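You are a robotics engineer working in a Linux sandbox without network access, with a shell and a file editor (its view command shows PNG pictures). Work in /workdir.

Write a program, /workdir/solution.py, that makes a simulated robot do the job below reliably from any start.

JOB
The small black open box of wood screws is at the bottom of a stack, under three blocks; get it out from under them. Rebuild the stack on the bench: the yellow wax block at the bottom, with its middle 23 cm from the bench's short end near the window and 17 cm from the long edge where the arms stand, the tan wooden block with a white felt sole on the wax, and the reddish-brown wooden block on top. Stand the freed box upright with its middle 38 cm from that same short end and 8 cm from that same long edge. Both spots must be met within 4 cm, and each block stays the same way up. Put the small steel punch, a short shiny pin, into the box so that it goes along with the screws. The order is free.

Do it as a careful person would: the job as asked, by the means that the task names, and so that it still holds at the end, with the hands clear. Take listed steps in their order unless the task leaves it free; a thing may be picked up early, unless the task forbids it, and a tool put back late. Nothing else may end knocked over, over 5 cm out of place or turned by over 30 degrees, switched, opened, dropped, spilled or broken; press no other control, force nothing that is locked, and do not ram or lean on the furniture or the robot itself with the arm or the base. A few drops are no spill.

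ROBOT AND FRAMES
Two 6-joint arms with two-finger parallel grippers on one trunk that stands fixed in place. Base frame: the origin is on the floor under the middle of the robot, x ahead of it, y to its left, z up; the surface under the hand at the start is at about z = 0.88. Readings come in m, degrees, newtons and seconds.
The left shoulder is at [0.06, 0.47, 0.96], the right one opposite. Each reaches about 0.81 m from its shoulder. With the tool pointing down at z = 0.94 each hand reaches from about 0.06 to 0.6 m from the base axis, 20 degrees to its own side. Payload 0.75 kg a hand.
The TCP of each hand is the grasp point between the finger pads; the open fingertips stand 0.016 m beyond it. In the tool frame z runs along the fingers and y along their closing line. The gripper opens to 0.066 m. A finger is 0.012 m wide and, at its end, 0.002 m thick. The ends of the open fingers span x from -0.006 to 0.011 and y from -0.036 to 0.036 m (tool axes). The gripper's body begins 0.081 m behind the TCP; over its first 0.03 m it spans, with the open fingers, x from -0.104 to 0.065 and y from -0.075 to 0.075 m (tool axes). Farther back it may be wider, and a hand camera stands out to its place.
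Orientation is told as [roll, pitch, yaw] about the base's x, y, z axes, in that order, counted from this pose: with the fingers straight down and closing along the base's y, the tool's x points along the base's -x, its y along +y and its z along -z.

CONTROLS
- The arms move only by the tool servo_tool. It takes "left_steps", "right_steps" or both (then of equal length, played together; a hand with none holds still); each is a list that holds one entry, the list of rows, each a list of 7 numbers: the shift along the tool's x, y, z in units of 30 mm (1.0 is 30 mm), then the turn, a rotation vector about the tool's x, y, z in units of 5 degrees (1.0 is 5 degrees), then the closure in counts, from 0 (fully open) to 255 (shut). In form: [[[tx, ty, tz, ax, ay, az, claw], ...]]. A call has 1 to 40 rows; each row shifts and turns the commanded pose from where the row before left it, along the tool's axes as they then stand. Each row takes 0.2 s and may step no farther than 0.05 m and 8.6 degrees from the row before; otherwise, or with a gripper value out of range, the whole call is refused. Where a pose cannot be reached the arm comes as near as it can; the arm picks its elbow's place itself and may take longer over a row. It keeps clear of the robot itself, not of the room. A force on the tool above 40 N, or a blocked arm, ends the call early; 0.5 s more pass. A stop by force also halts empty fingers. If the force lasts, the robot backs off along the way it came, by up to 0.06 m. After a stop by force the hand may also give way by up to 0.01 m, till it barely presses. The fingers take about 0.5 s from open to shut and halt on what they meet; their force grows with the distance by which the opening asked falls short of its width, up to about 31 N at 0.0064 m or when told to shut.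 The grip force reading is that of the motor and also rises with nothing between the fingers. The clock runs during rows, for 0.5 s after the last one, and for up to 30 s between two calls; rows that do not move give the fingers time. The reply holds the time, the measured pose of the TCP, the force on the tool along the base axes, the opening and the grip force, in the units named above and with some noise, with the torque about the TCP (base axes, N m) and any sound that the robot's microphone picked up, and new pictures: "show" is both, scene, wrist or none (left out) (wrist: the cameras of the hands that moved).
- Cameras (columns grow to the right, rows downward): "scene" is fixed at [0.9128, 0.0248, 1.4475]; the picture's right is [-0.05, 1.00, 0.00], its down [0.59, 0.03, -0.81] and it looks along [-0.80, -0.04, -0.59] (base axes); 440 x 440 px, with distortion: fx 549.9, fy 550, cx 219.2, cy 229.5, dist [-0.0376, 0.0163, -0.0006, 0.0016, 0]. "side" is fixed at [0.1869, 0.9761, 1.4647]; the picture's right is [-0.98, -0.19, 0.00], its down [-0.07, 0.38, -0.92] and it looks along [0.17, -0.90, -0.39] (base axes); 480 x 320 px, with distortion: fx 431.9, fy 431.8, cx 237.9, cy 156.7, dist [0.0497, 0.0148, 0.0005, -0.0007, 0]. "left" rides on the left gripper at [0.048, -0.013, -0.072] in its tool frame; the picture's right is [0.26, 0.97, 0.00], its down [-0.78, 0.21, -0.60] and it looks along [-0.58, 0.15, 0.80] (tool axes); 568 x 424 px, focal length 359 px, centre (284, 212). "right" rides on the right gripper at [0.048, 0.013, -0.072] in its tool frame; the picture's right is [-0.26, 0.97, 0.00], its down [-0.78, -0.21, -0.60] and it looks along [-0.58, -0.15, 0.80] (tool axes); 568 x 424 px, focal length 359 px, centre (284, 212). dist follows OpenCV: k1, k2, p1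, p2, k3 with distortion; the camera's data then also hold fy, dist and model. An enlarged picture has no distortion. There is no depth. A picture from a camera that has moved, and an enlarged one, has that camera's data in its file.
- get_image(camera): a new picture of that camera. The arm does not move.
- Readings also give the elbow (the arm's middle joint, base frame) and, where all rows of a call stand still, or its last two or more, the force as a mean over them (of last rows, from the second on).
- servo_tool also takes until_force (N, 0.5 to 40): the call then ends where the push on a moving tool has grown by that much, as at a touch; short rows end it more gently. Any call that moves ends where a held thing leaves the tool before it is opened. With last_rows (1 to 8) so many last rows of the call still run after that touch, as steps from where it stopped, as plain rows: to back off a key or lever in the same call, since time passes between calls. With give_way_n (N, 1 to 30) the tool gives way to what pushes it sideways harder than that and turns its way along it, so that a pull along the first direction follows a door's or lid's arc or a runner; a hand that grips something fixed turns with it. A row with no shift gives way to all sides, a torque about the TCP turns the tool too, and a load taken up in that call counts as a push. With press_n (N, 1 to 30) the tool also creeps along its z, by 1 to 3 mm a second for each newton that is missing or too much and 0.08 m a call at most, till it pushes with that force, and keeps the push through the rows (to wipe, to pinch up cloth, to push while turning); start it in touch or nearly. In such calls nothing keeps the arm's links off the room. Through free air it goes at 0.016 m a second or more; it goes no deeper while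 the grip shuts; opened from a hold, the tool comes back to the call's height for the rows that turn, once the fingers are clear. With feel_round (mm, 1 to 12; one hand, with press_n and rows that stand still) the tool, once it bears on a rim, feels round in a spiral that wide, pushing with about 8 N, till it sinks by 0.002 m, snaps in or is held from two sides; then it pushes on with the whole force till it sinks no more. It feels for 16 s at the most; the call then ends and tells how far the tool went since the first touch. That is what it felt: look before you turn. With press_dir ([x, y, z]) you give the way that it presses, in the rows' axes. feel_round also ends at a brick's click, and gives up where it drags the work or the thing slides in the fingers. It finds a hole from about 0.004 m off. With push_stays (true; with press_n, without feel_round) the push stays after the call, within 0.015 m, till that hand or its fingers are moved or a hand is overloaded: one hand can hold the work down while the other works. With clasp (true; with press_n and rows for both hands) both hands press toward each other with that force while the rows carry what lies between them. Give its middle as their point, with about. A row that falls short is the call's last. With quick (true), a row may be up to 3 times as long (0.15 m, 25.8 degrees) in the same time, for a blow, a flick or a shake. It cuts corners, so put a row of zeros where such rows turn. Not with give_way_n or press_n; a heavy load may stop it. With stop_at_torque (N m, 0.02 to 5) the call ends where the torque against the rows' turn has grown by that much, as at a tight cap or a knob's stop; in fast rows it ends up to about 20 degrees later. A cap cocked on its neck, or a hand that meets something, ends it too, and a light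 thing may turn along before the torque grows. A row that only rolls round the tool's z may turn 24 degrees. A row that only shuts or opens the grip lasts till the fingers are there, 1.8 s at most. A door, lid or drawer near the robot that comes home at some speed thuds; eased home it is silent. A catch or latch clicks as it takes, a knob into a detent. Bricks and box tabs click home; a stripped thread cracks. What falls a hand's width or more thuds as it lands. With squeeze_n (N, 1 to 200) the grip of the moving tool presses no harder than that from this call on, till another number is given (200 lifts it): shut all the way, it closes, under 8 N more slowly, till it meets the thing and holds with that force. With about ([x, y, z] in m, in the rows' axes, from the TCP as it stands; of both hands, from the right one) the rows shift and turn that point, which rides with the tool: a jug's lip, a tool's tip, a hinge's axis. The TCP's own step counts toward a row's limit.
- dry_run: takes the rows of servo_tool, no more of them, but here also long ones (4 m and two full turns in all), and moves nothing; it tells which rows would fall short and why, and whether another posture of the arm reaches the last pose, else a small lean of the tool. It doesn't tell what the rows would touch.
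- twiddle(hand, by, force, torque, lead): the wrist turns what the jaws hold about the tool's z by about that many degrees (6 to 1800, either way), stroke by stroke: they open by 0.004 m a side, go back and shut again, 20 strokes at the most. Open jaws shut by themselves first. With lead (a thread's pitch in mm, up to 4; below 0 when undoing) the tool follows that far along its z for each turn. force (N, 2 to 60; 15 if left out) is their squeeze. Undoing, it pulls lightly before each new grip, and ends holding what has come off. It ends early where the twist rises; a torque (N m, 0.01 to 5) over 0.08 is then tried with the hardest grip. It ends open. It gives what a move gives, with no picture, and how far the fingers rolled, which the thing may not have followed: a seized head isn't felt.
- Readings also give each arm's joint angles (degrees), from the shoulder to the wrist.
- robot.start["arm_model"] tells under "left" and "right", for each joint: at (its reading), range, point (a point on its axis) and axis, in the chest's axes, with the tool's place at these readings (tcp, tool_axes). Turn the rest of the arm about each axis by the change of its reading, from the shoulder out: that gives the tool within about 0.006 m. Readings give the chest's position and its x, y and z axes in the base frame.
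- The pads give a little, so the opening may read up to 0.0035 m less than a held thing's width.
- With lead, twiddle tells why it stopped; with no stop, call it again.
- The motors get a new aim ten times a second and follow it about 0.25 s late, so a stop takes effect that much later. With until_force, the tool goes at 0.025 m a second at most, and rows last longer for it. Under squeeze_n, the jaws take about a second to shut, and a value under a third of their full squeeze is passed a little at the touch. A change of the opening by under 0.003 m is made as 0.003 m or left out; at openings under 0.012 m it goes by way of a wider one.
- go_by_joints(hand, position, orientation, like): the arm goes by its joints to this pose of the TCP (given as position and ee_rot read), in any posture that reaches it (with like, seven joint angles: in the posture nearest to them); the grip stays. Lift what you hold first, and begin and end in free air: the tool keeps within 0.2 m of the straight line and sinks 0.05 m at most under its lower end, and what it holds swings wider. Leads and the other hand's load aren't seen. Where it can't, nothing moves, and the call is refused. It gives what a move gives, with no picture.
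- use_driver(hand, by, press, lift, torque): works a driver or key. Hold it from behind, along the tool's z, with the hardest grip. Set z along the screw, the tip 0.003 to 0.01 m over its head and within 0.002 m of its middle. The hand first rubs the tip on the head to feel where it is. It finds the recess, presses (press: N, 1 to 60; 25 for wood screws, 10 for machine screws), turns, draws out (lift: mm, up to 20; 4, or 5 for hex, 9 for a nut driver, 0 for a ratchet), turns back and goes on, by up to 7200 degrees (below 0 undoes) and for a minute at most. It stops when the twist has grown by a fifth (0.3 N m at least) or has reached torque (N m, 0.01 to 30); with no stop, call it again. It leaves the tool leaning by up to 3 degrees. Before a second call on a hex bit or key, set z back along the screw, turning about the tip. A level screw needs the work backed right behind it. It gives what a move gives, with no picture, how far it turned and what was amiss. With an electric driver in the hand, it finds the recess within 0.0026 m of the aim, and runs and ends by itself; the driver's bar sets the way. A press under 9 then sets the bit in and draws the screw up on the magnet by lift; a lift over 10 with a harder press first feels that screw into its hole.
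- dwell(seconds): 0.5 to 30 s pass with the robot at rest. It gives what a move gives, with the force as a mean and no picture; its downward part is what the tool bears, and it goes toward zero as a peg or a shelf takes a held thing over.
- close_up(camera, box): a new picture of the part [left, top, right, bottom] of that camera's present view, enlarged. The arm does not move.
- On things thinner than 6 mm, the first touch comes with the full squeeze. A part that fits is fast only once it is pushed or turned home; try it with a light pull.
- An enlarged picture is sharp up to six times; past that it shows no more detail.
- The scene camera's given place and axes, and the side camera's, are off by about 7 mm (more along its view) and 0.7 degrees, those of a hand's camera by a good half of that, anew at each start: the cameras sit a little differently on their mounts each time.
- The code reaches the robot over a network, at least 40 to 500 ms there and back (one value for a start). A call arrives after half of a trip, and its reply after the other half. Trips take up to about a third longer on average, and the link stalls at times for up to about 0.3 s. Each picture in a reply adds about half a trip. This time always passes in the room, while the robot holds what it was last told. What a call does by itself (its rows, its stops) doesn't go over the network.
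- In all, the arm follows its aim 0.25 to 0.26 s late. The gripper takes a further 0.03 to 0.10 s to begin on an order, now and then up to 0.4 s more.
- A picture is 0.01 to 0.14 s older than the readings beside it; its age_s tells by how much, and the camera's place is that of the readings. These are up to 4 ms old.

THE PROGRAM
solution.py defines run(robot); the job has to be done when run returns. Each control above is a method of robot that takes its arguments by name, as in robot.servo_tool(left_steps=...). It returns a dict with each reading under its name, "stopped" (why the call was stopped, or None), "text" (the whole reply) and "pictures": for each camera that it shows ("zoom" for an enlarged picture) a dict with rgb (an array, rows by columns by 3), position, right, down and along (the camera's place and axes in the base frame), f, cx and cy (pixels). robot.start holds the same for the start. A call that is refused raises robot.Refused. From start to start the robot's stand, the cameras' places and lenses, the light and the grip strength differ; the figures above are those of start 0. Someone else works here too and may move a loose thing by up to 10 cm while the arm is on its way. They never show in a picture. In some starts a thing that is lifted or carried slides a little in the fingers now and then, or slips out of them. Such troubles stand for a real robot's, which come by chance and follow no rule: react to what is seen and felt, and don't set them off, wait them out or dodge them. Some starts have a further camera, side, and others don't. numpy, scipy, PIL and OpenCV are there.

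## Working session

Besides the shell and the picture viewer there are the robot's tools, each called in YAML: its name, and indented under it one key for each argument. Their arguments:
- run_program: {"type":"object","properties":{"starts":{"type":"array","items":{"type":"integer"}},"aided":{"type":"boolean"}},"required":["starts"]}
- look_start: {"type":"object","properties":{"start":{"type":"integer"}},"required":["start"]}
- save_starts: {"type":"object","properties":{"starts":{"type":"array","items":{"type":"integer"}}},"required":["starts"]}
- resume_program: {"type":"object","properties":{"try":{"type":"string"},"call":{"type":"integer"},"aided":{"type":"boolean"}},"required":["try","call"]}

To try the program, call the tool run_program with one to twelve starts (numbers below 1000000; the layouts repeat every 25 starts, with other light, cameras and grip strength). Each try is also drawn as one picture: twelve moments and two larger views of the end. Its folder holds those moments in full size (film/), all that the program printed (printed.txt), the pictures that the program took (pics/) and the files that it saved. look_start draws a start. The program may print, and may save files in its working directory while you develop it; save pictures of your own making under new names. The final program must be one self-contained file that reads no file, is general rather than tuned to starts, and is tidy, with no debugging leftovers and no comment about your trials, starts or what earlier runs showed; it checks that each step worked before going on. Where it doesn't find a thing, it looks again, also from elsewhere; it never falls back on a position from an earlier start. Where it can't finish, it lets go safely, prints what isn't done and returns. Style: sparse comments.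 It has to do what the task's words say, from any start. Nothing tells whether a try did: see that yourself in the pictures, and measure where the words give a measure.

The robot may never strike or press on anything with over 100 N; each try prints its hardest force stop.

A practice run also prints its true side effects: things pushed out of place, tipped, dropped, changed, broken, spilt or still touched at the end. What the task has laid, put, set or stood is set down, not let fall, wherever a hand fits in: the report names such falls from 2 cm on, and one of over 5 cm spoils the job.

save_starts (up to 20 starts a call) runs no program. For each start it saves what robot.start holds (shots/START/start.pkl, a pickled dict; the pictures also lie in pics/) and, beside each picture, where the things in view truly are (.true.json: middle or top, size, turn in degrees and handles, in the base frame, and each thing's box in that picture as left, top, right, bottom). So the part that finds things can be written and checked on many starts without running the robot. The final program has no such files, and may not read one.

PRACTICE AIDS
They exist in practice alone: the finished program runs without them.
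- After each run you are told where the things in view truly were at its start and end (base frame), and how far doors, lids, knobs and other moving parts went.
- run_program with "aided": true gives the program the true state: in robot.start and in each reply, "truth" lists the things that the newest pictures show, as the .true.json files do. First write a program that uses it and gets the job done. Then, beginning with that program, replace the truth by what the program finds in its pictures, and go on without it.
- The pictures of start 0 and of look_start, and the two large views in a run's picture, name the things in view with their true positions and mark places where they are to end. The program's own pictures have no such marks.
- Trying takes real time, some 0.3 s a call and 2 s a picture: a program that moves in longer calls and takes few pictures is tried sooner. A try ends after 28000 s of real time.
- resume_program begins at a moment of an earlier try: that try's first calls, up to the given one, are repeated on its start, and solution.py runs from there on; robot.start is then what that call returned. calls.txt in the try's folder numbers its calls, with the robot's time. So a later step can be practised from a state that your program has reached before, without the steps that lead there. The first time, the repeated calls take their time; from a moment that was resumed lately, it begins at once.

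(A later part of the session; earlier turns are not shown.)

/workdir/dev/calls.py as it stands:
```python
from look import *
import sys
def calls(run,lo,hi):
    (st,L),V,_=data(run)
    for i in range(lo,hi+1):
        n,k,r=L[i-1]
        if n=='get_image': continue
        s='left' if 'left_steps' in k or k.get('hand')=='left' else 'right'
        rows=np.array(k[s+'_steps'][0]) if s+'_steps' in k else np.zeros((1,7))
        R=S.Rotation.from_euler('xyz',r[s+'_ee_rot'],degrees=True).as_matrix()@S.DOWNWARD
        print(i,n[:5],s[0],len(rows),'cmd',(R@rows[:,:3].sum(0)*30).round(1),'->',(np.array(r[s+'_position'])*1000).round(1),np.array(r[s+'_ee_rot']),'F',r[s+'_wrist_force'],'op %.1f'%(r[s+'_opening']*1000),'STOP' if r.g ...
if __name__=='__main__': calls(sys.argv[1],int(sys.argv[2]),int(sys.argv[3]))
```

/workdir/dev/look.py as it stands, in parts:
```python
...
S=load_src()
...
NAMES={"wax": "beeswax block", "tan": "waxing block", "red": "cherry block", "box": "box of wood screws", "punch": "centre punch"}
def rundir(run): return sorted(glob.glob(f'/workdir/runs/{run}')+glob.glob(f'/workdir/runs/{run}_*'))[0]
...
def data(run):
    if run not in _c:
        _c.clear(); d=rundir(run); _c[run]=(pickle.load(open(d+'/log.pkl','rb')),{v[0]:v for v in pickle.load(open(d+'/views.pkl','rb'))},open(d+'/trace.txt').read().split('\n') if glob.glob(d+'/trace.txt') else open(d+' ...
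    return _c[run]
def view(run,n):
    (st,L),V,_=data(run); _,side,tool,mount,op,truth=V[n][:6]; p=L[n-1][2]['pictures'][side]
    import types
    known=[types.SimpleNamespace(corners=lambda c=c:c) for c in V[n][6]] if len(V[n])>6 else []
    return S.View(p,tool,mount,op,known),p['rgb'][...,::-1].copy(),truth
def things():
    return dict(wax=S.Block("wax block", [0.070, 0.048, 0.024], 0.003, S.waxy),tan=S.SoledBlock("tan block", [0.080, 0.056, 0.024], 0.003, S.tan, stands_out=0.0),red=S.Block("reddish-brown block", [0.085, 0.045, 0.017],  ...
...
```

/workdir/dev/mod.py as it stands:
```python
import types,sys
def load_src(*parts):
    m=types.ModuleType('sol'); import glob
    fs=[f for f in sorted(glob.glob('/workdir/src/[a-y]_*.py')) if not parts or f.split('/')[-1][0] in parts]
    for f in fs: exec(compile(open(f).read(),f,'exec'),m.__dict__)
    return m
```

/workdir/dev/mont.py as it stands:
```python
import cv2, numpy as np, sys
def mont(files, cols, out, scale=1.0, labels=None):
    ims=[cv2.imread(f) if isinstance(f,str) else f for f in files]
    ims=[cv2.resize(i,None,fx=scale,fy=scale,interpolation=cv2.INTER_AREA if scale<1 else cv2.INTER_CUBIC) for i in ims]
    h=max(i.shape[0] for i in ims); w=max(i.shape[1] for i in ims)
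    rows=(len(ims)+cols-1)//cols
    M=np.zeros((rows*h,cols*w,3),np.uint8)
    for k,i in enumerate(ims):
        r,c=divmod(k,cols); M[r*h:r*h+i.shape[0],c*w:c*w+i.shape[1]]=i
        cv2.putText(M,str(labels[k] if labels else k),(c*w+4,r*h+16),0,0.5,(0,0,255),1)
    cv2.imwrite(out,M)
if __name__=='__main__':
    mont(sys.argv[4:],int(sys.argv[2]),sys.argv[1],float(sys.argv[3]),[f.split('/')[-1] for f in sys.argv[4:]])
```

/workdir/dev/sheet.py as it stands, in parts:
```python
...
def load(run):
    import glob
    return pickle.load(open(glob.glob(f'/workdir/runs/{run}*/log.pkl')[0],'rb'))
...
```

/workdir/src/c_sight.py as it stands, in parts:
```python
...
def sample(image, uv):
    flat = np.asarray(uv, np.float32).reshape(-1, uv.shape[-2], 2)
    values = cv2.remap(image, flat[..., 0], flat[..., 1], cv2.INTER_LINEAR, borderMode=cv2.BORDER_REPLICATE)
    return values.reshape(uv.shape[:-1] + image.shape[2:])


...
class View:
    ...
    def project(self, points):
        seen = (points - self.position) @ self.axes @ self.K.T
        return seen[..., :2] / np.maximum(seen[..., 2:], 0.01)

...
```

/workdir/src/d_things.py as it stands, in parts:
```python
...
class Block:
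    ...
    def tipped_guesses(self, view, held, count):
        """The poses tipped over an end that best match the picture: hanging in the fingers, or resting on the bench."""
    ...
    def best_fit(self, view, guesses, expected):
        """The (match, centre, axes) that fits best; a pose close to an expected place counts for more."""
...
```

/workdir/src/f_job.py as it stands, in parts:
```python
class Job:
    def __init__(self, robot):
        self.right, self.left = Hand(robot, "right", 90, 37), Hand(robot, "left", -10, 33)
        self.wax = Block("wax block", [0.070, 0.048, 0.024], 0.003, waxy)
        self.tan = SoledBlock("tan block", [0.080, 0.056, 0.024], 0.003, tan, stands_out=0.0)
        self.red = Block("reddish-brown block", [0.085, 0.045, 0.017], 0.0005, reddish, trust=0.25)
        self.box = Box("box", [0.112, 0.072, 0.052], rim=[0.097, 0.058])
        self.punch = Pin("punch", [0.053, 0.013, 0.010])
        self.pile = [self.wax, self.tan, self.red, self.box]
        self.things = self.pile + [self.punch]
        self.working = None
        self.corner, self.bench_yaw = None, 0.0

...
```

run_program:
  starts: [47,48,49,50,51,52,53,54,55,56,57,58]
  aided: true

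```text
start 47: the program ran to its end; ended at 301 s after 145 calls; force stops 0; side effects: none; picture: runs/025_start47/film.png
truly, at the start (base frame, m): beeswax block middle [0.43, -0.02, 0.985], turned -90.0 degrees; assembly end top [0.575, 0.245, 0.88], turned -90.0 degrees; waxing block middle [0.43, -0.02, 0.961], turned -90.0 degrees; cherry block middle [0.43, -0.02, 0.94], turned -90.0 degrees; box of wood screws middle [0.43, -0.02, 0.906], turned 0.0 degrees; centre punch middle [0.354, 0.1, 0.885], turned -90.0 degrees; near stile middle [0.54, -0.043, 0.885], turned 180.0 degrees
truly, at the end (base frame, m): beeswax block middle [0.393, -0.16, 0.892], turned -89.0 degrees; waxing block middle [0.393, -0.158, 0.916], turned -88.0 degrees; cherry block middle [0.393, -0.156, 0.936], turned -89.0 degrees; box of wood screws middle [0.305, -0.018, 0.906], turned 2.0 degrees; centre punch middle [0.301, -0.02, 0.888], turned -89.0 degrees; back panel insert middle [0.605, 0.365, 0.9], turned -1.0 degrees; back panel insert middle [0.621, 0.353, 0.903], turned 2.0 degrees; near stile middle [0.54, -0.043, 0.885], turned 180.0 degrees
calls 144 t=301 fails at ; 
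wax (-2 5) tan (0 2 24) red (0 2 20) box (0 -3) punch (-4 -2 -18)

start 48: the program ran to its end; ended at 316 s after 154 calls; force stops 0; side effects: none; picture: runs/025_start48/film.png
truly, at the start (base frame, m): beeswax block middle [0.48, -0.02, 0.985], turned -90.0 degrees; assembly end top [0.625, 0.245, 0.88], turned -90.0 degrees; waxing block middle [0.48, -0.02, 0.961], turned -90.0 degrees; cherry block middle [0.48, -0.02, 0.94], turned -90.0 degrees; box of wood screws middle [0.48, -0.02, 0.906], turned 0.0 degrees; centre punch middle [0.404, 0.1, 0.885], turned -90.0 degrees; near stile middle [0.59, -0.042, 0.885], turned 180.0 degrees
truly, at the end (base frame, m): beeswax block middle [0.436, -0.157, 0.892], turned -84.0 degrees; waxing block middle [0.436, -0.155, 0.916], turned -85.0 degrees; cherry block middle [0.437, -0.155, 0.936], turned -84.0 degrees; box of wood screws middle [0.349, -0.011, 0.906], turned 1.0 degrees; centre punch middle [0.347, -0.013, 0.888], turned -88.0 degrees; near stile middle [0.59, -0.042, 0.885], turned 180.0 degrees
calls 153 t=315 fails at ; 
wax (-9 8) tan (0 2 24) red (1 0 20) box (-6 4) punch (-2 -2 -18)

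start 49: the program ran to its end; ended at 313 s after 138 calls; force stops 1, the hardest at 40 N; side effects: wax block tipped; frame2 top rail was pushed out of place; wax block was dropped, not set down; beeswax block was let fall 6 cm into its place; picture: runs/025_start49/film.png
truly, at the start (base frame, m): beeswax block middle [0.43, -0.02, 0.985], turned -90.0 degrees; assembly end top [0.575, 0.245, 0.88], turned -90.0 degrees; waxing block middle [0.43, -0.02, 0.961], turned -90.0 degrees; cherry block middle [0.43, -0.02, 0.94], turned -90.0 degrees; box of wood screws middle [0.43, -0.02, 0.906], turned 0.0 degrees; centre punch middle [0.354, 0.1, 0.885], turned -90.0 degrees; near stile middle [0.54, -0.042, 0.885], turned 180.0 degrees
truly, at the end (base frame, m): beeswax block middle [0.482, -0.082, 0.904], turned 178.0 degrees; assembly end top [0.575, 0.245, 0.88], turned -90.0 degrees; waxing block middle [0.43, -0.021, 0.961], turned -90.0 degrees; cherry block middle [0.43, -0.02, 0.94], turned -90.0 degrees; box of wood screws middle [0.43, -0.02, 0.906], turned 0.0 degrees; centre punch middle [0.354, 0.1, 0.885], turned -90.0 degrees; drying sticker middle [0.535, 0.465, 0.889], turned -90.0 degrees; back panel insert middle [0.605, 0.365, 0.9], turned -1.0 degrees; back panel insert middle [0.621, 0.353, 0.903], turned 2.0 degrees; near stile middle [0.54, -0.042, 0.885], turned -180.0 degrees
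Not done: rebuild the stack, free the box and put the punch into it (the wax block won't stay in its place).
calls 137 t=312 fails at 29,42,55,72; !![25 t=53.3] stopped in row 10 (right hand): the held thing left t; 29 t=59 > search wax block; !![71 t=149.1] stopped in row 5 (right hand): the force on the tool
wax (87 83) tan (-52 61 57) red (0 1 -21) box (125 -5) punch (-76 120 -21)

start 50: the program ran to its end; ended at 302 s after 153 calls; force stops 0; side effects: none; picture: runs/025_start50/film.png
truly, at the start (base frame, m): beeswax block middle [0.48, 0.03, 0.985], turned -90.0 degrees; assembly end top [0.625, 0.295, 0.88], turned -90.0 degrees; waxing block middle [0.48, 0.03, 0.961], turned -90.0 degrees; cherry block middle [0.48, 0.03, 0.94], turned -90.0 degrees; box of wood screws middle [0.48, 0.03, 0.906], turned 0.0 degrees; centre punch middle [0.404, 0.15, 0.885], turned -90.0 degrees; near stile middle [0.59, 0.007, 0.885], turned 180.0 degrees
truly, at the end (base frame, m): beeswax block middle [0.445, -0.124, 0.892], turned -91.0 degrees; assembly end top [0.625, 0.295, 0.88], turned -90.0 degrees; waxing block middle [0.447, -0.124, 0.916], turned -92.0 degrees; cherry block middle [0.449, -0.122, 0.936], turned -92.0 degrees; box of wood screws middle [0.358, 0.024, 0.906], turned 0.0 degrees; centre punch middle [0.355, 0.022, 0.888], turned -92.0 degrees; drying sticker middle [0.585, 0.515, 0.889], turned -90.0 degrees; back panel insert middle [0.655, 0.415, 0.9], turned -1.0 degrees
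calls 152 t=301 fails at ; 
wax (-0 -9) tan (2 0 24) red (2 2 20) box (3 -11) punch (-3 -2 -18)

start 51: the program ran to its end; ended at 232 s after 139 calls; force stops 0; side effects: none; picture: runs/025_start51/film.png
truly, at the start (base frame, m): beeswax block middle [0.43, 0.03, 0.985], turned -90.0 degrees; assembly end top [0.575, 0.295, 0.88], turned -90.0 degrees; waxing block middle [0.43, 0.03, 0.961], turned -90.0 degrees; cherry block middle [0.43, 0.03, 0.94], turned -90.0 degrees; box of wood screws middle [0.43, 0.03, 0.906], turned 0.0 degrees; centre punch middle [0.354, 0.15, 0.885], turned -90.0 degrees; near stile middle [0.54, 0.007, 0.885], turned 180.0 degrees; back panel insert middle [0.605, 0.415, 0.9], turned -1.0 degrees; back panel insert middle [0.621, 0.403, 0.903], turned 2.0 degrees
truly, at the end (base frame, m): beeswax block middle [0.396, -0.114, 0.892], turned -93.0 degrees; waxing block middle [0.397, -0.112, 0.916], turned -93.0 degrees; cherry block middle [0.398, -0.11, 0.936], turned -93.0 degrees; box of wood screws middle [0.304, 0.029, 0.906], turned -1.0 degrees; centre punch middle [0.302, 0.026, 0.888], turned -91.0 degrees; back panel insert middle [0.605, 0.415, 0.9], turned -1.0 degrees; back panel insert middle [0.621, 0.403, 0.903], turned 2.0 degrees; near stile middle [0.54, 0.007, 0.885], turned 180.0 degrees
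calls 138 t=232 fails at ; 
wax (1 1) tan (1 2 24) red (1 2 20) box (-1 -6) punch (-2 -3 -18)

start 52: the program ran to its end; ended at 315 s after 150 calls; force stops 0; side effects: none; picture: runs/025_start52/film.png
truly, at the start (base frame, m): beeswax block middle [0.43, -0.02, 0.985], turned -90.0 degrees; assembly end top [0.575, 0.245, 0.88], turned -90.0 degrees; waxing block middle [0.43, -0.02, 0.961], turned -90.0 degrees; cherry block middle [0.43, -0.02, 0.94], turned -90.0 degrees; box of wood screws middle [0.43, -0.02, 0.906], turned 0.0 degrees; centre punch middle [0.354, 0.1, 0.885], turned -90.0 degrees; near stile middle [0.54, -0.042, 0.885], turned 180.0 degrees
truly, at the end (base frame, m): beeswax block middle [0.397, -0.168, 0.892], turned -94.0 degrees; assembly end top [0.575, 0.245, 0.88], turned -90.0 degrees; waxing block middle [0.399, -0.165, 0.916], turned -94.0 degrees; cherry block middle [0.402, -0.163, 0.936], turned -93.0 degrees; box of wood screws middle [0.302, -0.022, 0.906], turned 0.0 degrees; centre punch middle [0.298, -0.025, 0.888], turned -89.0 degrees; drying sticker middle [0.535, 0.465, 0.889], turned -90.0 degrees; back panel insert middle [0.605, 0.365, 0.9], turned -1.0 degrees; back panel insert middle [0.621, 0.353, 0.903], turned 2.0 degrees; near stile middle [0.54, -0.042, 0.885], turned 180.0 degrees
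calls 149 t=314 fails at ; 
wax (2 -3) tan (2 3 24) red (3 2 20) box (-3 -7) punch (-4 -3 -18)

start 53: the program ran to its end; ended at 282 s after 166 calls; force stops 0; side effects: none; picture: runs/025_start53/film.png
truly, at the start (base frame, m): beeswax block middle [0.48, 0.03, 0.985], turned -90.0 degrees; assembly end top [0.625, 0.295, 0.88], turned -90.0 degrees; waxing block middle [0.48, 0.03, 0.961], turned -90.0 degrees; cherry block middle [0.48, 0.03, 0.94], turned -90.0 degrees; box of wood screws middle [0.48, 0.03, 0.906], turned 0.0 degrees; centre punch middle [0.404, 0.15, 0.885], turned -90.0 degrees; near stile middle [0.59, 0.007, 0.885], turned 180.0 degrees
truly, at the end (base frame, m): beeswax block middle [0.449, -0.13, 0.892], turned -92.0 degrees; assembly end top [0.625, 0.295, 0.88], turned -90.0 degrees; waxing block middle [0.452, -0.128, 0.916], turned -92.0 degrees; cherry block middle [0.455, -0.127, 0.936], turned -92.0 degrees; box of wood screws middle [0.359, 0.013, 0.906], turned 0.0 degrees; centre punch middle [0.356, 0.011, 0.888], turned -90.0 degrees; drying sticker middle [0.585, 0.515, 0.889], turned -90.0 degrees; back panel insert middle [0.655, 0.415, 0.9], turned -1.0 degrees
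calls 165 t=282 fails at 3,3; 
wax (4 -15) tan (3 2 24) red (3 1 20) box (4 -22) punch (-3 -2 -18)

start 54: the program ran to its end; ended at 249 s after 146 calls; force stops 0; side effects: none; picture: runs/025_start54/film.png
truly, at the start (base frame, m): beeswax block middle [0.43, 0.03, 0.985], turned -90.0 degrees; assembly end top [0.575, 0.295, 0.88], turned -90.0 degrees; waxing block middle [0.43, 0.03, 0.961], turned -90.0 degrees; cherry block middle [0.43, 0.03, 0.94], turned -90.0 degrees; box of wood screws middle [0.43, 0.03, 0.906], turned 0.0 degrees; centre punch middle [0.354, 0.15, 0.885], turned -90.0 degrees; near stile middle [0.54, 0.007, 0.885], turned 180.0 degrees
truly, at the end (base frame, m): beeswax block middle [0.386, -0.1, 0.892], turned -87.0 degrees; waxing block middle [0.389, -0.095, 0.916], turned -88.0 degrees; cherry block middle [0.386, -0.094, 0.936], turned -87.0 degrees; box of wood screws middle [0.297, 0.048, 0.906], turned 0.0 degrees; centre punch middle [0.294, 0.043, 0.888], turned -92.0 degrees; drying sticker middle [0.535, 0.515, 0.889], turned -90.0 degrees; back panel insert middle [0.605, 0.415, 0.9], turned -1.0 degrees; back panel insert middle [0.621, 0.403, 0.903], turned 2.0 degrees; near stile middle [0.54, 0.007, 0.885], turned 180.0 degrees
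calls 145 t=249 fails at ; 
wax (-9 15) tan (3 5 24) red (-3 1 20) box (-8 13) punch (-3 -5 -18)

start 55: the program ran to its end; ended at 306 s after 154 calls; force stops 0; side effects: none; picture: runs/025_start55/film.png
truly, at the start (base frame, m): beeswax block middle [0.48, -0.02, 0.985], turned -90.0 degrees; assembly end top [0.625, 0.245, 0.88], turned -90.0 degrees; waxing block middle [0.48, -0.02, 0.961], turned -90.0 degrees; cherry block middle [0.48, -0.02, 0.94], turned -90.0 degrees; box of wood screws middle [0.48, -0.02, 0.906], turned 0.0 degrees; centre punch middle [0.404, 0.1, 0.885], turned -90.0 degrees; near stile middle [0.59, -0.043, 0.885], turned 180.0 degrees
truly, at the end (base frame, m): beeswax block middle [0.449, -0.176, 0.892], turned -91.0 degrees; assembly end top [0.625, 0.245, 0.88], turned -90.0 degrees; waxing block middle [0.454, -0.175, 0.916], turned -92.0 degrees; cherry block middle [0.457, -0.174, 0.936], turned -92.0 degrees; box of wood screws middle [0.363, -0.037, 0.906], turned -2.0 degrees; centre punch middle [0.366, -0.043, 0.888], turned -101.0 degrees; drying sticker middle [0.585, 0.465, 0.889], turned -90.0 degrees; back panel insert middle [0.655, 0.365, 0.9], turned -1.0 degrees; back panel insert middle [0.671, 0.353, 0.903], turned 2.0 degrees; near stile middle [0.59, -0.043, 0.885], turned 180.0 degrees
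calls 153 t=305 fails at ; 
wax (4 -11) tan (5 1 24) red (3 1 20) box (8 -22) punch (3 -6 -18)

start 56: the program ran to its end; ended at 251 s after 153 calls; force stops 0; side effects: none; picture: runs/025_start56/film.png
truly, at the start (base frame, m): beeswax block middle [0.48, 0.03, 0.985], turned -90.0 degrees; assembly end top [0.625, 0.295, 0.88], turned -90.0 degrees; waxing block middle [0.48, 0.03, 0.961], turned -90.0 degrees; cherry block middle [0.48, 0.03, 0.94], turned -90.0 degrees; box of wood screws middle [0.48, 0.03, 0.906], turned 0.0 degrees; centre punch middle [0.404, 0.15, 0.885], turned -90.0 degrees; near stile middle [0.59, 0.008, 0.885], turned 180.0 degrees
truly, at the end (base frame, m): beeswax block middle [0.446, -0.119, 0.892], turned -92.0 degrees; assembly end top [0.625, 0.295, 0.88], turned -90.0 degrees; waxing block middle [0.446, -0.116, 0.916], turned -92.0 degrees; cherry block middle [0.448, -0.115, 0.936], turned -92.0 degrees; box of wood screws middle [0.355, 0.031, 0.906], turned 0.0 degrees; centre punch middle [0.353, 0.031, 0.888], turned -92.0 degrees; drying sticker middle [0.585, 0.515, 0.889], turned -90.0 degrees; back panel insert middle [0.655, 0.415, 0.9], turned -1.0 degrees
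calls 152 t=251 fails at ; 
wax (1 -4) tan (0 3 24) red (2 1 20) box (-0 -4) punch (-2 0 -18)

start 57: the program ran to its end; ended at 408 s after 212 calls; force stops 0; side effects: none; picture: runs/025_start57/film.png
truly, at the start (base frame, m): beeswax block middle [0.43, 0.03, 0.985], turned -90.0 degrees; assembly end top [0.575, 0.295, 0.88], turned -90.0 degrees; waxing block middle [0.43, 0.03, 0.961], turned -90.0 degrees; cherry block middle [0.43, 0.03, 0.94], turned -90.0 degrees; box of wood screws middle [0.43, 0.03, 0.906], turned 0.0 degrees; centre punch middle [0.354, 0.15, 0.885], turned -90.0 degrees; near stile middle [0.54, 0.008, 0.885], turned 180.0 degrees
truly, at the end (base frame, m): beeswax block middle [0.393, -0.114, 0.892], turned -91.0 degrees; assembly end top [0.575, 0.295, 0.88], turned -90.0 degrees; waxing block middle [0.394, -0.112, 0.916], turned -91.0 degrees; cherry block middle [0.397, -0.11, 0.936], turned -91.0 degrees; box of wood screws middle [0.298, 0.031, 0.906], turned -2.0 degrees; centre punch middle [0.294, 0.03, 0.888], turned -106.0 degrees; back panel insert middle [0.605, 0.415, 0.9], turned -1.0 degrees; drying sticker middle [0.535, 0.515, 0.889], turned -90.0 degrees; back panel insert middle [0.621, 0.403, 0.903], turned 2.0 degrees; near stile middle [0.54, 0.008, 0.885], turned 180.0 degrees
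calls 211 t=408 fails at ; !![124 t=245.7] stopped in row 8 (left hand): the held thing left t; !![137 t=268.3] stopped in row 3 (left hand): the held thing left t
wax (-2 1) tan (1 2 24) red (3 2 20) box (-7 -4) punch (-4 -1 -18)

start 58: the program ran to its end; ended at 296 s after 155 calls; force stops 0; side effects: none; picture: runs/025_start58/film.png
truly, at the start (base frame, m): beeswax block middle [0.43, -0.02, 0.985], turned -90.0 degrees; assembly end top [0.575, 0.245, 0.88], turned -90.0 degrees; waxing block middle [0.43, -0.02, 0.961], turned -90.0 degrees; cherry block middle [0.43, -0.02, 0.94], turned -90.0 degrees; box of wood screws middle [0.43, -0.02, 0.906], turned 0.0 degrees; centre punch middle [0.354, 0.1, 0.885], turned -90.0 degrees; near stile middle [0.54, -0.042, 0.885], turned 180.0 degrees
truly, at the end (base frame, m): beeswax block middle [0.398, -0.165, 0.892], turned -91.0 degrees; assembly end top [0.575, 0.245, 0.88], turned -90.0 degrees; waxing block middle [0.398, -0.162, 0.916], turned -92.0 degrees; cherry block middle [0.4, -0.163, 0.936], turned -93.0 degrees; box of wood screws middle [0.302, -0.019, 0.906], turned 0.0 degrees; centre punch middle [0.293, -0.018, 0.888], turned -92.0 degrees; drying sticker middle [0.535, 0.465, 0.889], turned -90.0 degrees; back panel insert middle [0.605, 0.365, 0.9], turned -1.0 degrees; back panel insert middle [0.621, 0.353, 0.903], turned 2.0 degrees; near stile middle [0.54, -0.042, 0.885], turned 180.0 degrees
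calls 154 t=296 fails at ; 
wax (3 0) tan (0 3 24) red (2 -1 20) box (-3 -4) punch (-9 1 -18)
```

```bash
cd /workdir && c() { cut -c1-150 | sed 's/ tw \[[^]]*\]//; s/reddish-brown/red/; s/ block//'; }; sed -n '/grasp wax/,$p' runs/025_start49/trace.txt | c | head -44; cd dev; python calls.py 025_start49 24 27; grep -A1 -B2 '!!' ../runs/025_start57/trace.txt | c
```

```text
24   grasp wax True 47.2 at (434 -30 1002)
   !![25 t=53.3] stopped in row 10 (right hand): the held thing left the tool; the commanded pose is now the measured one ['stopped in row 10 (right h
29   track wax r FAIL (403 -108 989) yaw -270 q 0.04 (0.07, 0.86) err (-79 -24 85) 0 tilt 90
29 t=59 > search wax
31   track wax r ok (475 -89 909) yaw 86 q 0.36 (0.63, 0.86) tilt 91 err (-7 -5 5) -4 tilt 90
31   scan wax True 0.36 (0.63, 0.86)
33   track wax r ok (476 -85 908) yaw 86 q 0.17 (0.64, 1.0) tilt 93 err (-6 -1 4) -4 tilt 90
38   track wax r ok (485 -86 919) yaw 86 q 0.24 (0.56, 0.96) tilt 106 err (3 -2 15) -4 tilt 90
42   track wax r FAIL (485 -86 919) yaw 86 q 0.24 (0.55, 0.91) tilt 106 err (3 -2 15) -4 tilt 90
42   align wax False h=0.032 at (486 -101 952) lean 60
46   track wax r ok (494 -87 911) yaw 87 q 0.17 (0.69, 1.0) tilt 93 err (12 -3 7) -3 tilt 90
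51   track wax r ok (497 -86 919) yaw 86 q 0.21 (0.62, 1.0) tilt 105 err (15 -2 15) -4 tilt 90
55   track wax r FAIL (497 -86 919) yaw 86 q 0.24 (0.39, 1.0) tilt 105 err (15 -2 15) -4 tilt 90
55   align wax False h=0.032 at (498 -102 953) lean 60
59   track wax r ok (494 -86 915) yaw 87 q 0.17 (0.7, 1.0) tilt 94 err (12 -2 11) -3 tilt 90
61   track wax r ok (497 -87 920) yaw 86 q 0.21 (0.6, 1.0) tilt 105 err (15 -3 16) -4 tilt 90
64   track wax r ok (498 -95 927) yaw 87 q 0.24 (0.58, 1.0) tilt 103 err (16 -11 23) -3 tilt 90
68   track wax r ok (497 -97 932) yaw 88 q 0.23 (0.61, 1.0) tilt 106 err (15 -13 28) -2 tilt 90
68   align wax True h=0.032 at (499 -110 963) lean 58
70   track wax r ok (495 -70 894) yaw -184 q 0.24 (0.57, 1.0) tilt 178 err (13 13 -10) -3 tilt 90
   !![71 t=149.1] stopped in row 5 (right hand): the force on the tool passed its limit at 40 N (the readings are from after the stop); the commanded 
72   track wax r FAIL (495 -70 894) yaw -184 q 0.46 (0.49, 1.0) tilt 178 err (13 13 -10) -3 tilt 90
72   align wax False h=0.000 at (508 -107 974) lean 72
76   track wax r ok (494 -86 908) yaw -95 q 0.31 (0.7, 1.0) tilt 90 err (12 -3 4) -4 tilt 90
81   track wax r ok (498 -86 920) yaw -95 q 0.22 (0.63, 1.0) tilt 105 err (16 -3 16) -4 tilt 90
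85   track wax r ok (499 -92 919) yaw -93 q 0.23 (0.5, 1.0) tilt 103 err (17 -9 15) -2 tilt 90
89   track wax r ok (501 -92 919) yaw -95 q 0.24 (0.55, 1.0) tilt 104 err (19 -9 15) -4 tilt 90
93   track wax r ok (501 -92 919) yaw -95 q 0.25 (0.56, 1.0) tilt 104 err (19 -9 15) -4 tilt 90
93   align wax True h=0.032 at (501 -106 950) lean 62
94   align wax False h=0.000 at (505 -104 949) lean 63
98   track wax r ok (496 -81 920) yaw -95 q 0.18 (0.7, 1.0) tilt 105 err (14 2 16) -4 tilt 90
102   track wax r ok (495 -85 923) yaw -95 q 0.21 (0.63, 1.0) tilt 105 err (13 -2 19) -4 tilt 90
105   track wax r ok (496 -87 927) yaw -95 q 0.20 (0.64, 1.0) tilt 105 err (14 -4 23) -4 tilt 90
105   align wax True h=0.032 at (493 -104 980) lean 48
107   track wax r ok (496 -91 927) yaw -95 q 0.21 (0.65, 1.0) tilt 105 err (14 -8 23) -4 tilt 90
107   align wax True h=0.000 at (493 -107 954) lean 48
108   grasp wax False 0.0 at (493 -108 950)
112   track wax r ok (494 -84 911) yaw -94 q 0.18 (0.69, 1.0) tilt 93 err (12 -1 7) -3 tilt 90
114   track wax r ok (496 -86 923) yaw -95 q 0.22 (0.62, 1.0) tilt 105 err (14 -3 19) -4 tilt 90
116   track wax r ok (498 -90 918) yaw -94 q 0.23 (0.59, 1.0) tilt 101 err (16 -7 14) -3 tilt 90
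120   track wax r ok (499 -90 920) yaw -95 q 0.23 (0.6, 1.0) tilt 101 err (17 -7 16) -4 tilt 90
120   align wax True h=0.032 at (497 -108 975) lean 56
122   track wax r ok (499 -91 918) yaw -94 q 0.24 (0.54, 1.0) tilt 104 err (17 -8 14) -3 tilt 90
126   track wax r ok (500 -91 918) yaw -94 q 0.25 (0.55, 1.0) tilt 104 err (18 -8 14) -3 tilt 90
24 servo r 3 cmd [0. 0. 0.] -> [ 433.8  -29.9 1002.5] [ -3.8  37.  -96.1] F [11.4, 10.5, 0.0] op 47.2 
25 servo r 17 cmd [ -38.3 -133.1  -67. ] -> [ 405.4 -116.  1000.9] [ -4.2  37.3 -92.3] F [0.7, 0.0, 0.8] op 3.6 STOP
26 servo r 3 cmd [0. 0. 0.] -> [ 405.7 -116.1 1000.8] [ -4.3  37.3 -92.6] F [2.4, 2.5, 0.4] op 66.0 
27 servo r 9 cmd [-0.3 -0.7 87.4] -> [ 405.6 -117.1 1073.1] [ -3.7  37.2 -92.9] F [1.3, -1.3, -9.4] op 66.0 
122   touch_down  True (0 -1 -0) open 21.5
123   grasp punch True 4.6 at (359 150 897)
   !![124 t=245.7] stopped in row 8 (left hand): the held thing left the tool; the commanded pose is now the measured one ['stopped in row 8 (left han
129   track punch l ok (347 97 885) yaw -4 q 0.66 err (4 2 0) 14 tilt 86
--
133   align box True h=0.040 at (301 68 959) lean 43
136   grasp box True 2.6 at (301 68 920)
   !![137 t=268.3] stopped in row 3 (left hand): the held thing left the tool; the commanded pose is now the measured one ['stopped in row 3 (left han
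142   track box l ok (307 35 902) yaw -1 q 0.85 (0.67, 1.0) err (3 2 -4) 0 tilt 0
```

View /workdir/runs/025_start49/film.png

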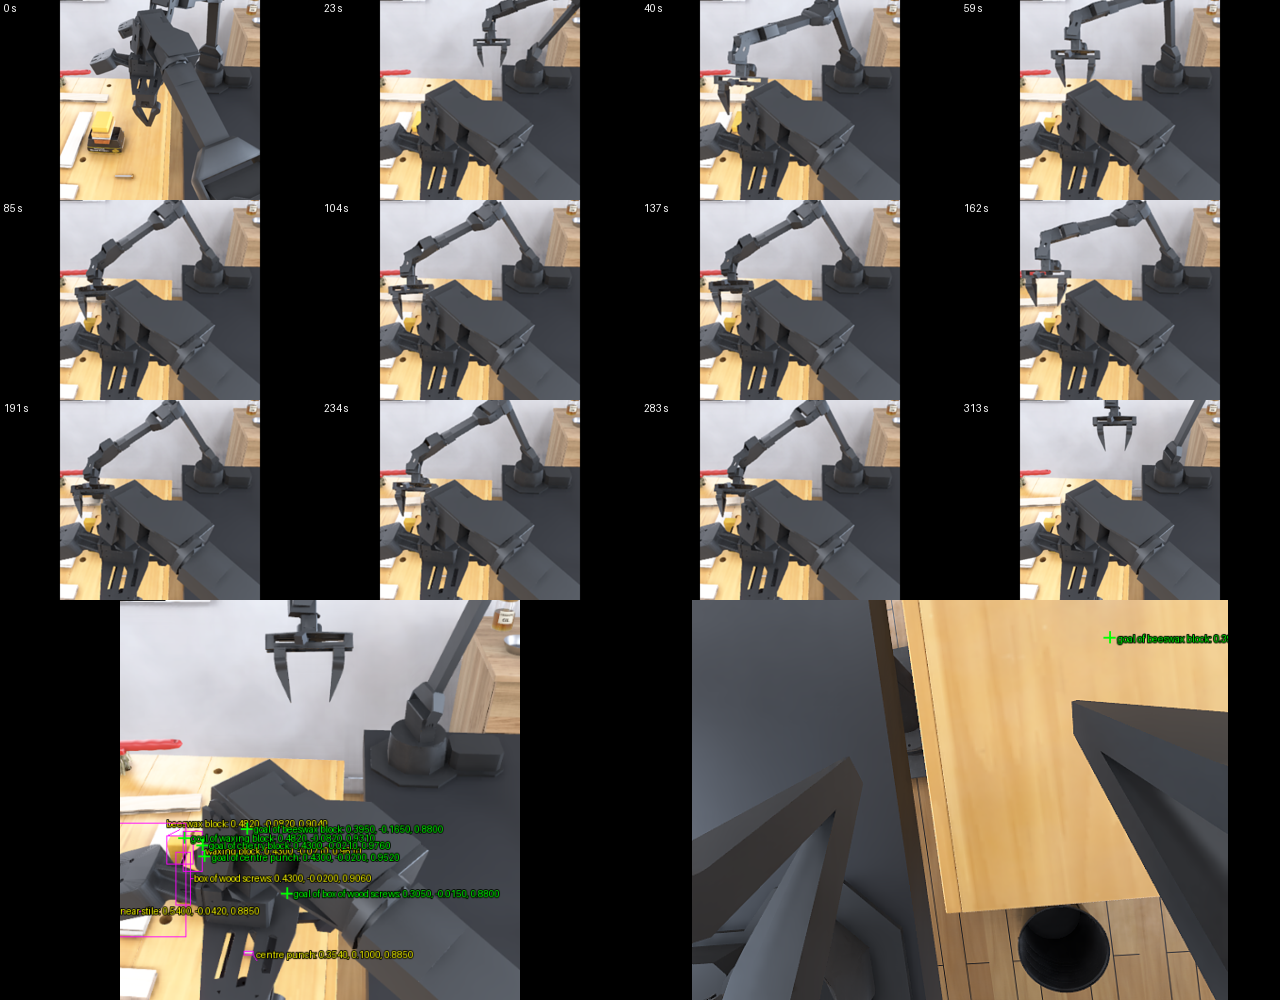

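```bash
cd /workdir/dev && cat > x3.py <<'E'
from look import *
def face(run,n,k,sign=None):
    v,im,t=view(run,n); th=things()[k]
    F={f[0]:f for f in pickle.load(open(rundir(run)+'/fits.pkl','rb'))}
    if n in F and F[n][6] is not None: c,A=F[n][6]
    else:
        from t_tumb import grid
        th.centre=np.array(t[NAMES[k]]['centre']); _,c,A=th.best_fit(v,th.tipped_guesses(v,False,8),False)
    s=np.sign(A[:,2]@(v.position-c))
    X,Y=np.meshgrid(np.linspace(-1,1,300),np.linspace(-1,1,180))
    P=np.stack([X,Y*s,0*X+s],-1)*th.size/2*[0.9,0.85,1]
    f=S.sample(cv2.GaussianBlur(im.astype(np.float32),(0,0),1.2),v.project(c+P@A.T))[...,1]
    f=f/cv2.GaussianBlur(f,(0,0),25)
    g=np.clip(128+(f-1)*3000,0,255).astype(np.uint8); return cv2.cvtColor(g,8)
def at(run,k,pat='h=0.032'):
    return [int(l.split()[0]) for l in data(run)[2] if pat in l and k in l][0]
items=[(r,at(r,'wax'),'wax') for r in('025_start47','025_start48','025_start50','025_start51')]+[(r,at(r,'red'),'red') for r in('025_start47','025_start48','025_start50','025_start51')]
items+=[('019_start3',86,'red'),('019_start3',84,'red'),('019_start2',62,'red'),('022_start0',85,'red')]
mont([face(*i) for i in items],4,'/workdir/dev/o.png',1.0,[f'{r} {n}' for r,n,k in items])
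E
python x3.py
```

```text
(no output)
```

View /workdir/dev/o.png

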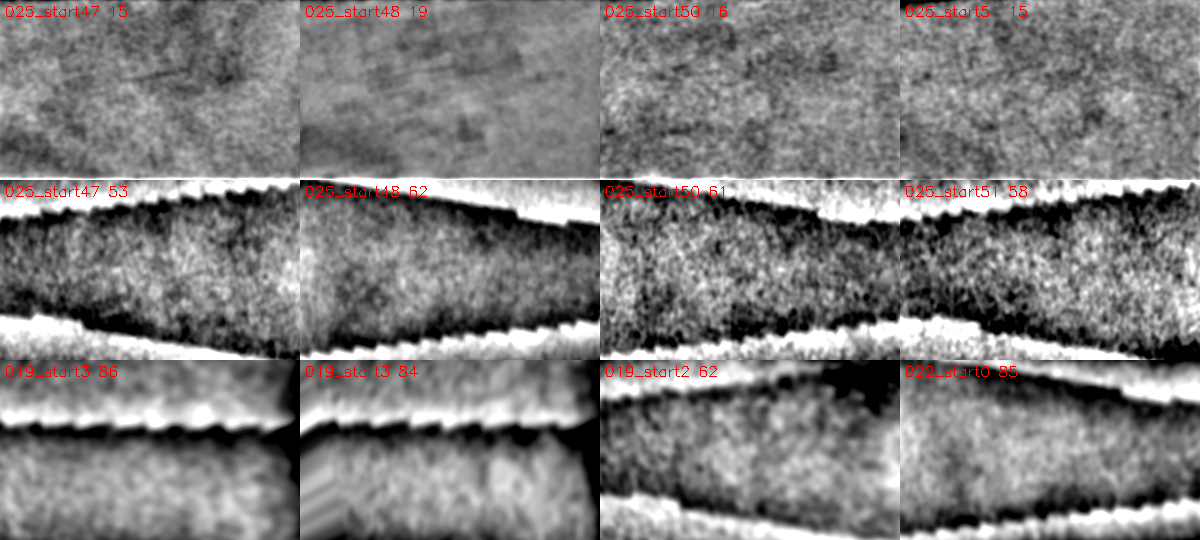

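```bash
cd /workdir; ls; wc -l src/*.py; cat mk.sh; cat src/a_head.py src/b_arm.py
```

```text
__pycache__
dev
mk.sh
pics
runs
shots
solution.py
src
start0
   71 src/a_head.py
  118 src/b_arm.py
  106 src/c_sight.py
  308 src/d_things.py
  111 src/e_hand.py
  511 src/f_job.py
  185 src/z_record.py
 1410 total
#!/bin/sh
cd /workdir
if [ "$1" = final ]; then cat src/[a-y]_*.py > solution.py; else cat src/[a-z]_*.py > solution.py; fi
python -m py_compile solution.py && wc -l solution.py
"""Frees the box of screws, rebuilds the stack of blocks, stands the box on its spot and puts the punch in it."""
from itertools import product

import cv2
import numpy as np
from scipy.spatial.transform import Rotation

UP = np.array([0.0, 0.0, 1.0])
DOWNWARD = np.diag([-1.0, 1.0, -1.0])
FULL_OPEN = 0.066
BENCH_TOP = 0.88
# From the bench's long edge by the arms, and from its short end by the window on the robot's right.
STACK_SPOT = (0.17, 0.23)
BOX_SPOT = (0.08, 0.38)


class Trouble(Exception):
    pass


def rod(v):
    return cv2.Rodrigues(np.asarray(v, float))[0]


def rotvec(R):
    return Rotation.from_matrix(R).as_rotvec()


def rot_y(degrees):
    return rod([0, np.radians(degrees), 0])


def rot_z(degrees):
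    return rod(UP * np.radians(degrees))


def angle(R):
    return np.degrees(np.linalg.norm(rotvec(R)))


def bearing(v):
    return np.degrees(np.arctan2(v[1], v[0]))


def wrapped(degrees, period=360):
    return (degrees + period / 2) % period - period / 2


def unit(v):
    return v / np.linalg.norm(v, axis=-1, keepdims=True)


def apart(a, b):
    return np.linalg.norm(a[:2] - b[:2])


def leaning(heading, lean):
    """Tool axes with the fingers leaning toward the heading and the camera on the leading side."""
    return rot_z(heading) @ rot_y(-lean) @ DOWNWARD @ rot_z(180)


def levelling(held_axes):
    """The lean at which a thing held with these axes lies level."""
    return np.degrees(np.arctan2(held_axes[0, 2], -held_axes[2, 2]))


def line(start, end, step):
    """The poses on the straight way from one pose to another."""
    turn = start[1].T @ end[1]
    n = int(max(1, np.ceil(np.linalg.norm(end[0] - start[0]) / step), np.ceil(angle(turn) / 6)))
    return [(start[0] + (end[0] - start[0]) * k / n, start[1] @ rod(rotvec(turn) * k / n)) for k in range(1, n + 1)]


class Arm:
    """One arm in the coordinates of its readings, moved with the friction play of its joints made up for."""

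    JOINTS = [0, 1, 3, 4, 5, 6]
    PLAY = np.array([0.13, 1.1, 0.45, 0.2, 0.25, 0.25])
    SAG = np.array([0.05, -1.1, -0.35, 0.0, 0.0, 0.0])
    BOX_SAG = np.array([[0, -1.4, -0.3, 0, 0, 0], [0, -0.8, -0.25, 0, 0, 0]])
    FINE = np.array([0.04, 0.08, 0.1, 0.1, 0.1, 0.1])
    REACH = 0.597

    def __init__(self, robot, side):
        self.robot, self.side = robot, side
        model, chest = robot.start["arm_model"][side], np.array(robot.start["chest position"])
        self.joint_axes = unit(np.array(model["axis"])[self.JOINTS])
        self.joint_points = np.array(model["point"])[self.JOINTS] + chest
        self.zero = np.array(model["at"])[self.JOINTS]
        self.limits = np.array(model["range"])[self.JOINTS]
        self.tcp0 = np.array(model["tcp"]) + chest
        self.axes0 = Rotation.from_matrix(np.array(model["tool_axes"]).T).as_matrix()
        self.shoulder = self.joint_points[1]
        self.hand_length = np.linalg.norm(self.tcp0 - self.joint_points[4])
        self.claw, self.strained = 0, False
        # How far the command has to lie from each joint to turn it down, and up.
        self.lag = np.array([self.SAG - self.PLAY, self.SAG + self.PLAY])
        self.read(robot.start)
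        self.aim = (self.p, self.R)

    def read(self, reply):
        self.p = np.array(reply[self.side + "_position"])
        self.R = Rotation.from_euler("xyz", reply[self.side + "_ee_rot"], degrees=True).as_matrix() @ DOWNWARD
        self.q = np.array(reply[self.side + "_joint angles"])[self.JOINTS]
        self.opening = reply[self.side + "_opening"]

    def forward(self, q):
        R, t, axes, points = np.eye(3), np.zeros(3), [], []
        for axis, point, turned in zip(self.joint_axes, self.joint_points, np.radians(q - self.zero)):
            axes.append(R @ axis)
            points.append(R @ point + t)
            turn = rod(axis * turned)
            t, R = R @ (point - turn @ point) + t, R @ turn
        p = R @ self.tcp0 + t
        return p, R @ self.axes0, np.c_[np.cross(axes, p - np.array(points)), axes].T

    def inverse(self, p, R, q):
        for _ in range(25):
            at, axes, J = self.forward(q)
            error = np.r_[p - at, rotvec(R @ axes.T)]
            if np.abs(error).max() < 3e-5:
                break
            q = q + np.clip(np.degrees(np.linalg.solve(J.T @ J + 1e-6 * np.eye(6), J.T @ error)), -15, 15)
        return q

    def to_wrist(self, p, R):
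        return p - self.hand_length * R[:, 2] - self.shoulder

    def posture(self, p, R):
        """The joint angles that reach a pose with the elbow up."""
        q = np.array([bearing(self.to_wrist(p, R)) * self.joint_axes[0, 2], 20, 70, 0, 80, 0])
        q[5] = bearing(self.forward(q)[1].T @ R[:, 0]) * (self.joint_axes[5] @ self.axes0[:, 2])
        return wrapped(self.inverse(p, R, q))

    def allows(self, q, margin):
        return np.all((q > self.limits[:, 0] + margin) & (q < self.limits[:, 1] - margin))

    def play(self, rows, **options):
        """Runs the rows; tells whether they all ran."""
        for first in range(0, len(rows), 40):
            reply = self.robot.servo_tool(**{self.side + "_steps": [rows[first:first + 40]]}, **options)
            self.read(reply)
            if reply["stopped"] or "out of reach" in reply["text"]:
                self.aim = (self.p, self.R)
                self.strained |= "force" in str(reply["stopped"])
                return False
        return True

    @staticmethod
    def by_turns(q, ahead):
        """Near full stretch, shoulder and elbow turning against each other read as a push; so they take turns."""
        change = ahead - q
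        if change[1] * change[2] >= 0 or min(q[2], ahead[2]) > 74:
            return [ahead]
        ends, stairs = np.linspace(q, ahead, int(abs(change[2]) / 2.5) + 2), []
        nudge = np.array([0, 0.15, 0.15, 0, 0, 0])
        for start, end in zip(ends, ends[1:]):
            raised = np.r_[start[0], np.minimum(start, end)[1:3], start[3:]]
            stairs += [start - nudge, raised - nudge, raised - nudge, raised, end]
        return stairs

    def follow(self, poses, learn):
        q = self.inverse(self.p, self.R, self.q)
        low, high = self.lag
        side = np.clip(2 * (self.inverse(*self.aim, q) - q - low) / (high - low) - 1, -1, 1)
        rows, run = [], np.zeros(6)
        for pose in poses:
            goal = self.inverse(*pose, q)
            for ahead in self.by_turns(q, goal) if self.strained else [goal]:
                side = np.clip(side + 2 * (ahead - q) / self.FINE, -1, 1)
                run = np.where((ahead - q) * run >= 0, run, 0) + ahead - q
                q = ahead
                for p, R in line(self.aim, self.forward(q + low + (high - low) * (side + 1) / 2)[:2], 0.045):
                    rows.append([*(self.aim[1].T @ (p - self.aim[0]) / 0.03),
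                                 *(np.degrees(rotvec(self.aim[1].T @ R)) / 5), self.claw])
                    self.aim = (p, R)
        if not self.play(rows + [[0] * 6 + [self.claw]]):
            return False
        if learn:
            miss = np.clip(q - self.inverse(self.p, self.R, q), -1.5, 1.5)
            low, high = low + 0.8 * miss * (run < -self.FINE), high + 0.8 * miss * (run > self.FINE)
            half = np.clip((high - low) / 2, 0.5 * self.PLAY, 1.5 * self.PLAY)
            self.lag = (low + high) / 2 + np.array([-half, half])
        return True

    def fingers(self, width, **options):
        self.claw = int(round(255 * np.clip(1 - width / FULL_OPEN, 0, 1)))
        self.play([[0] * 6 + [self.claw]] * 3, **options)
        return self.opening
```

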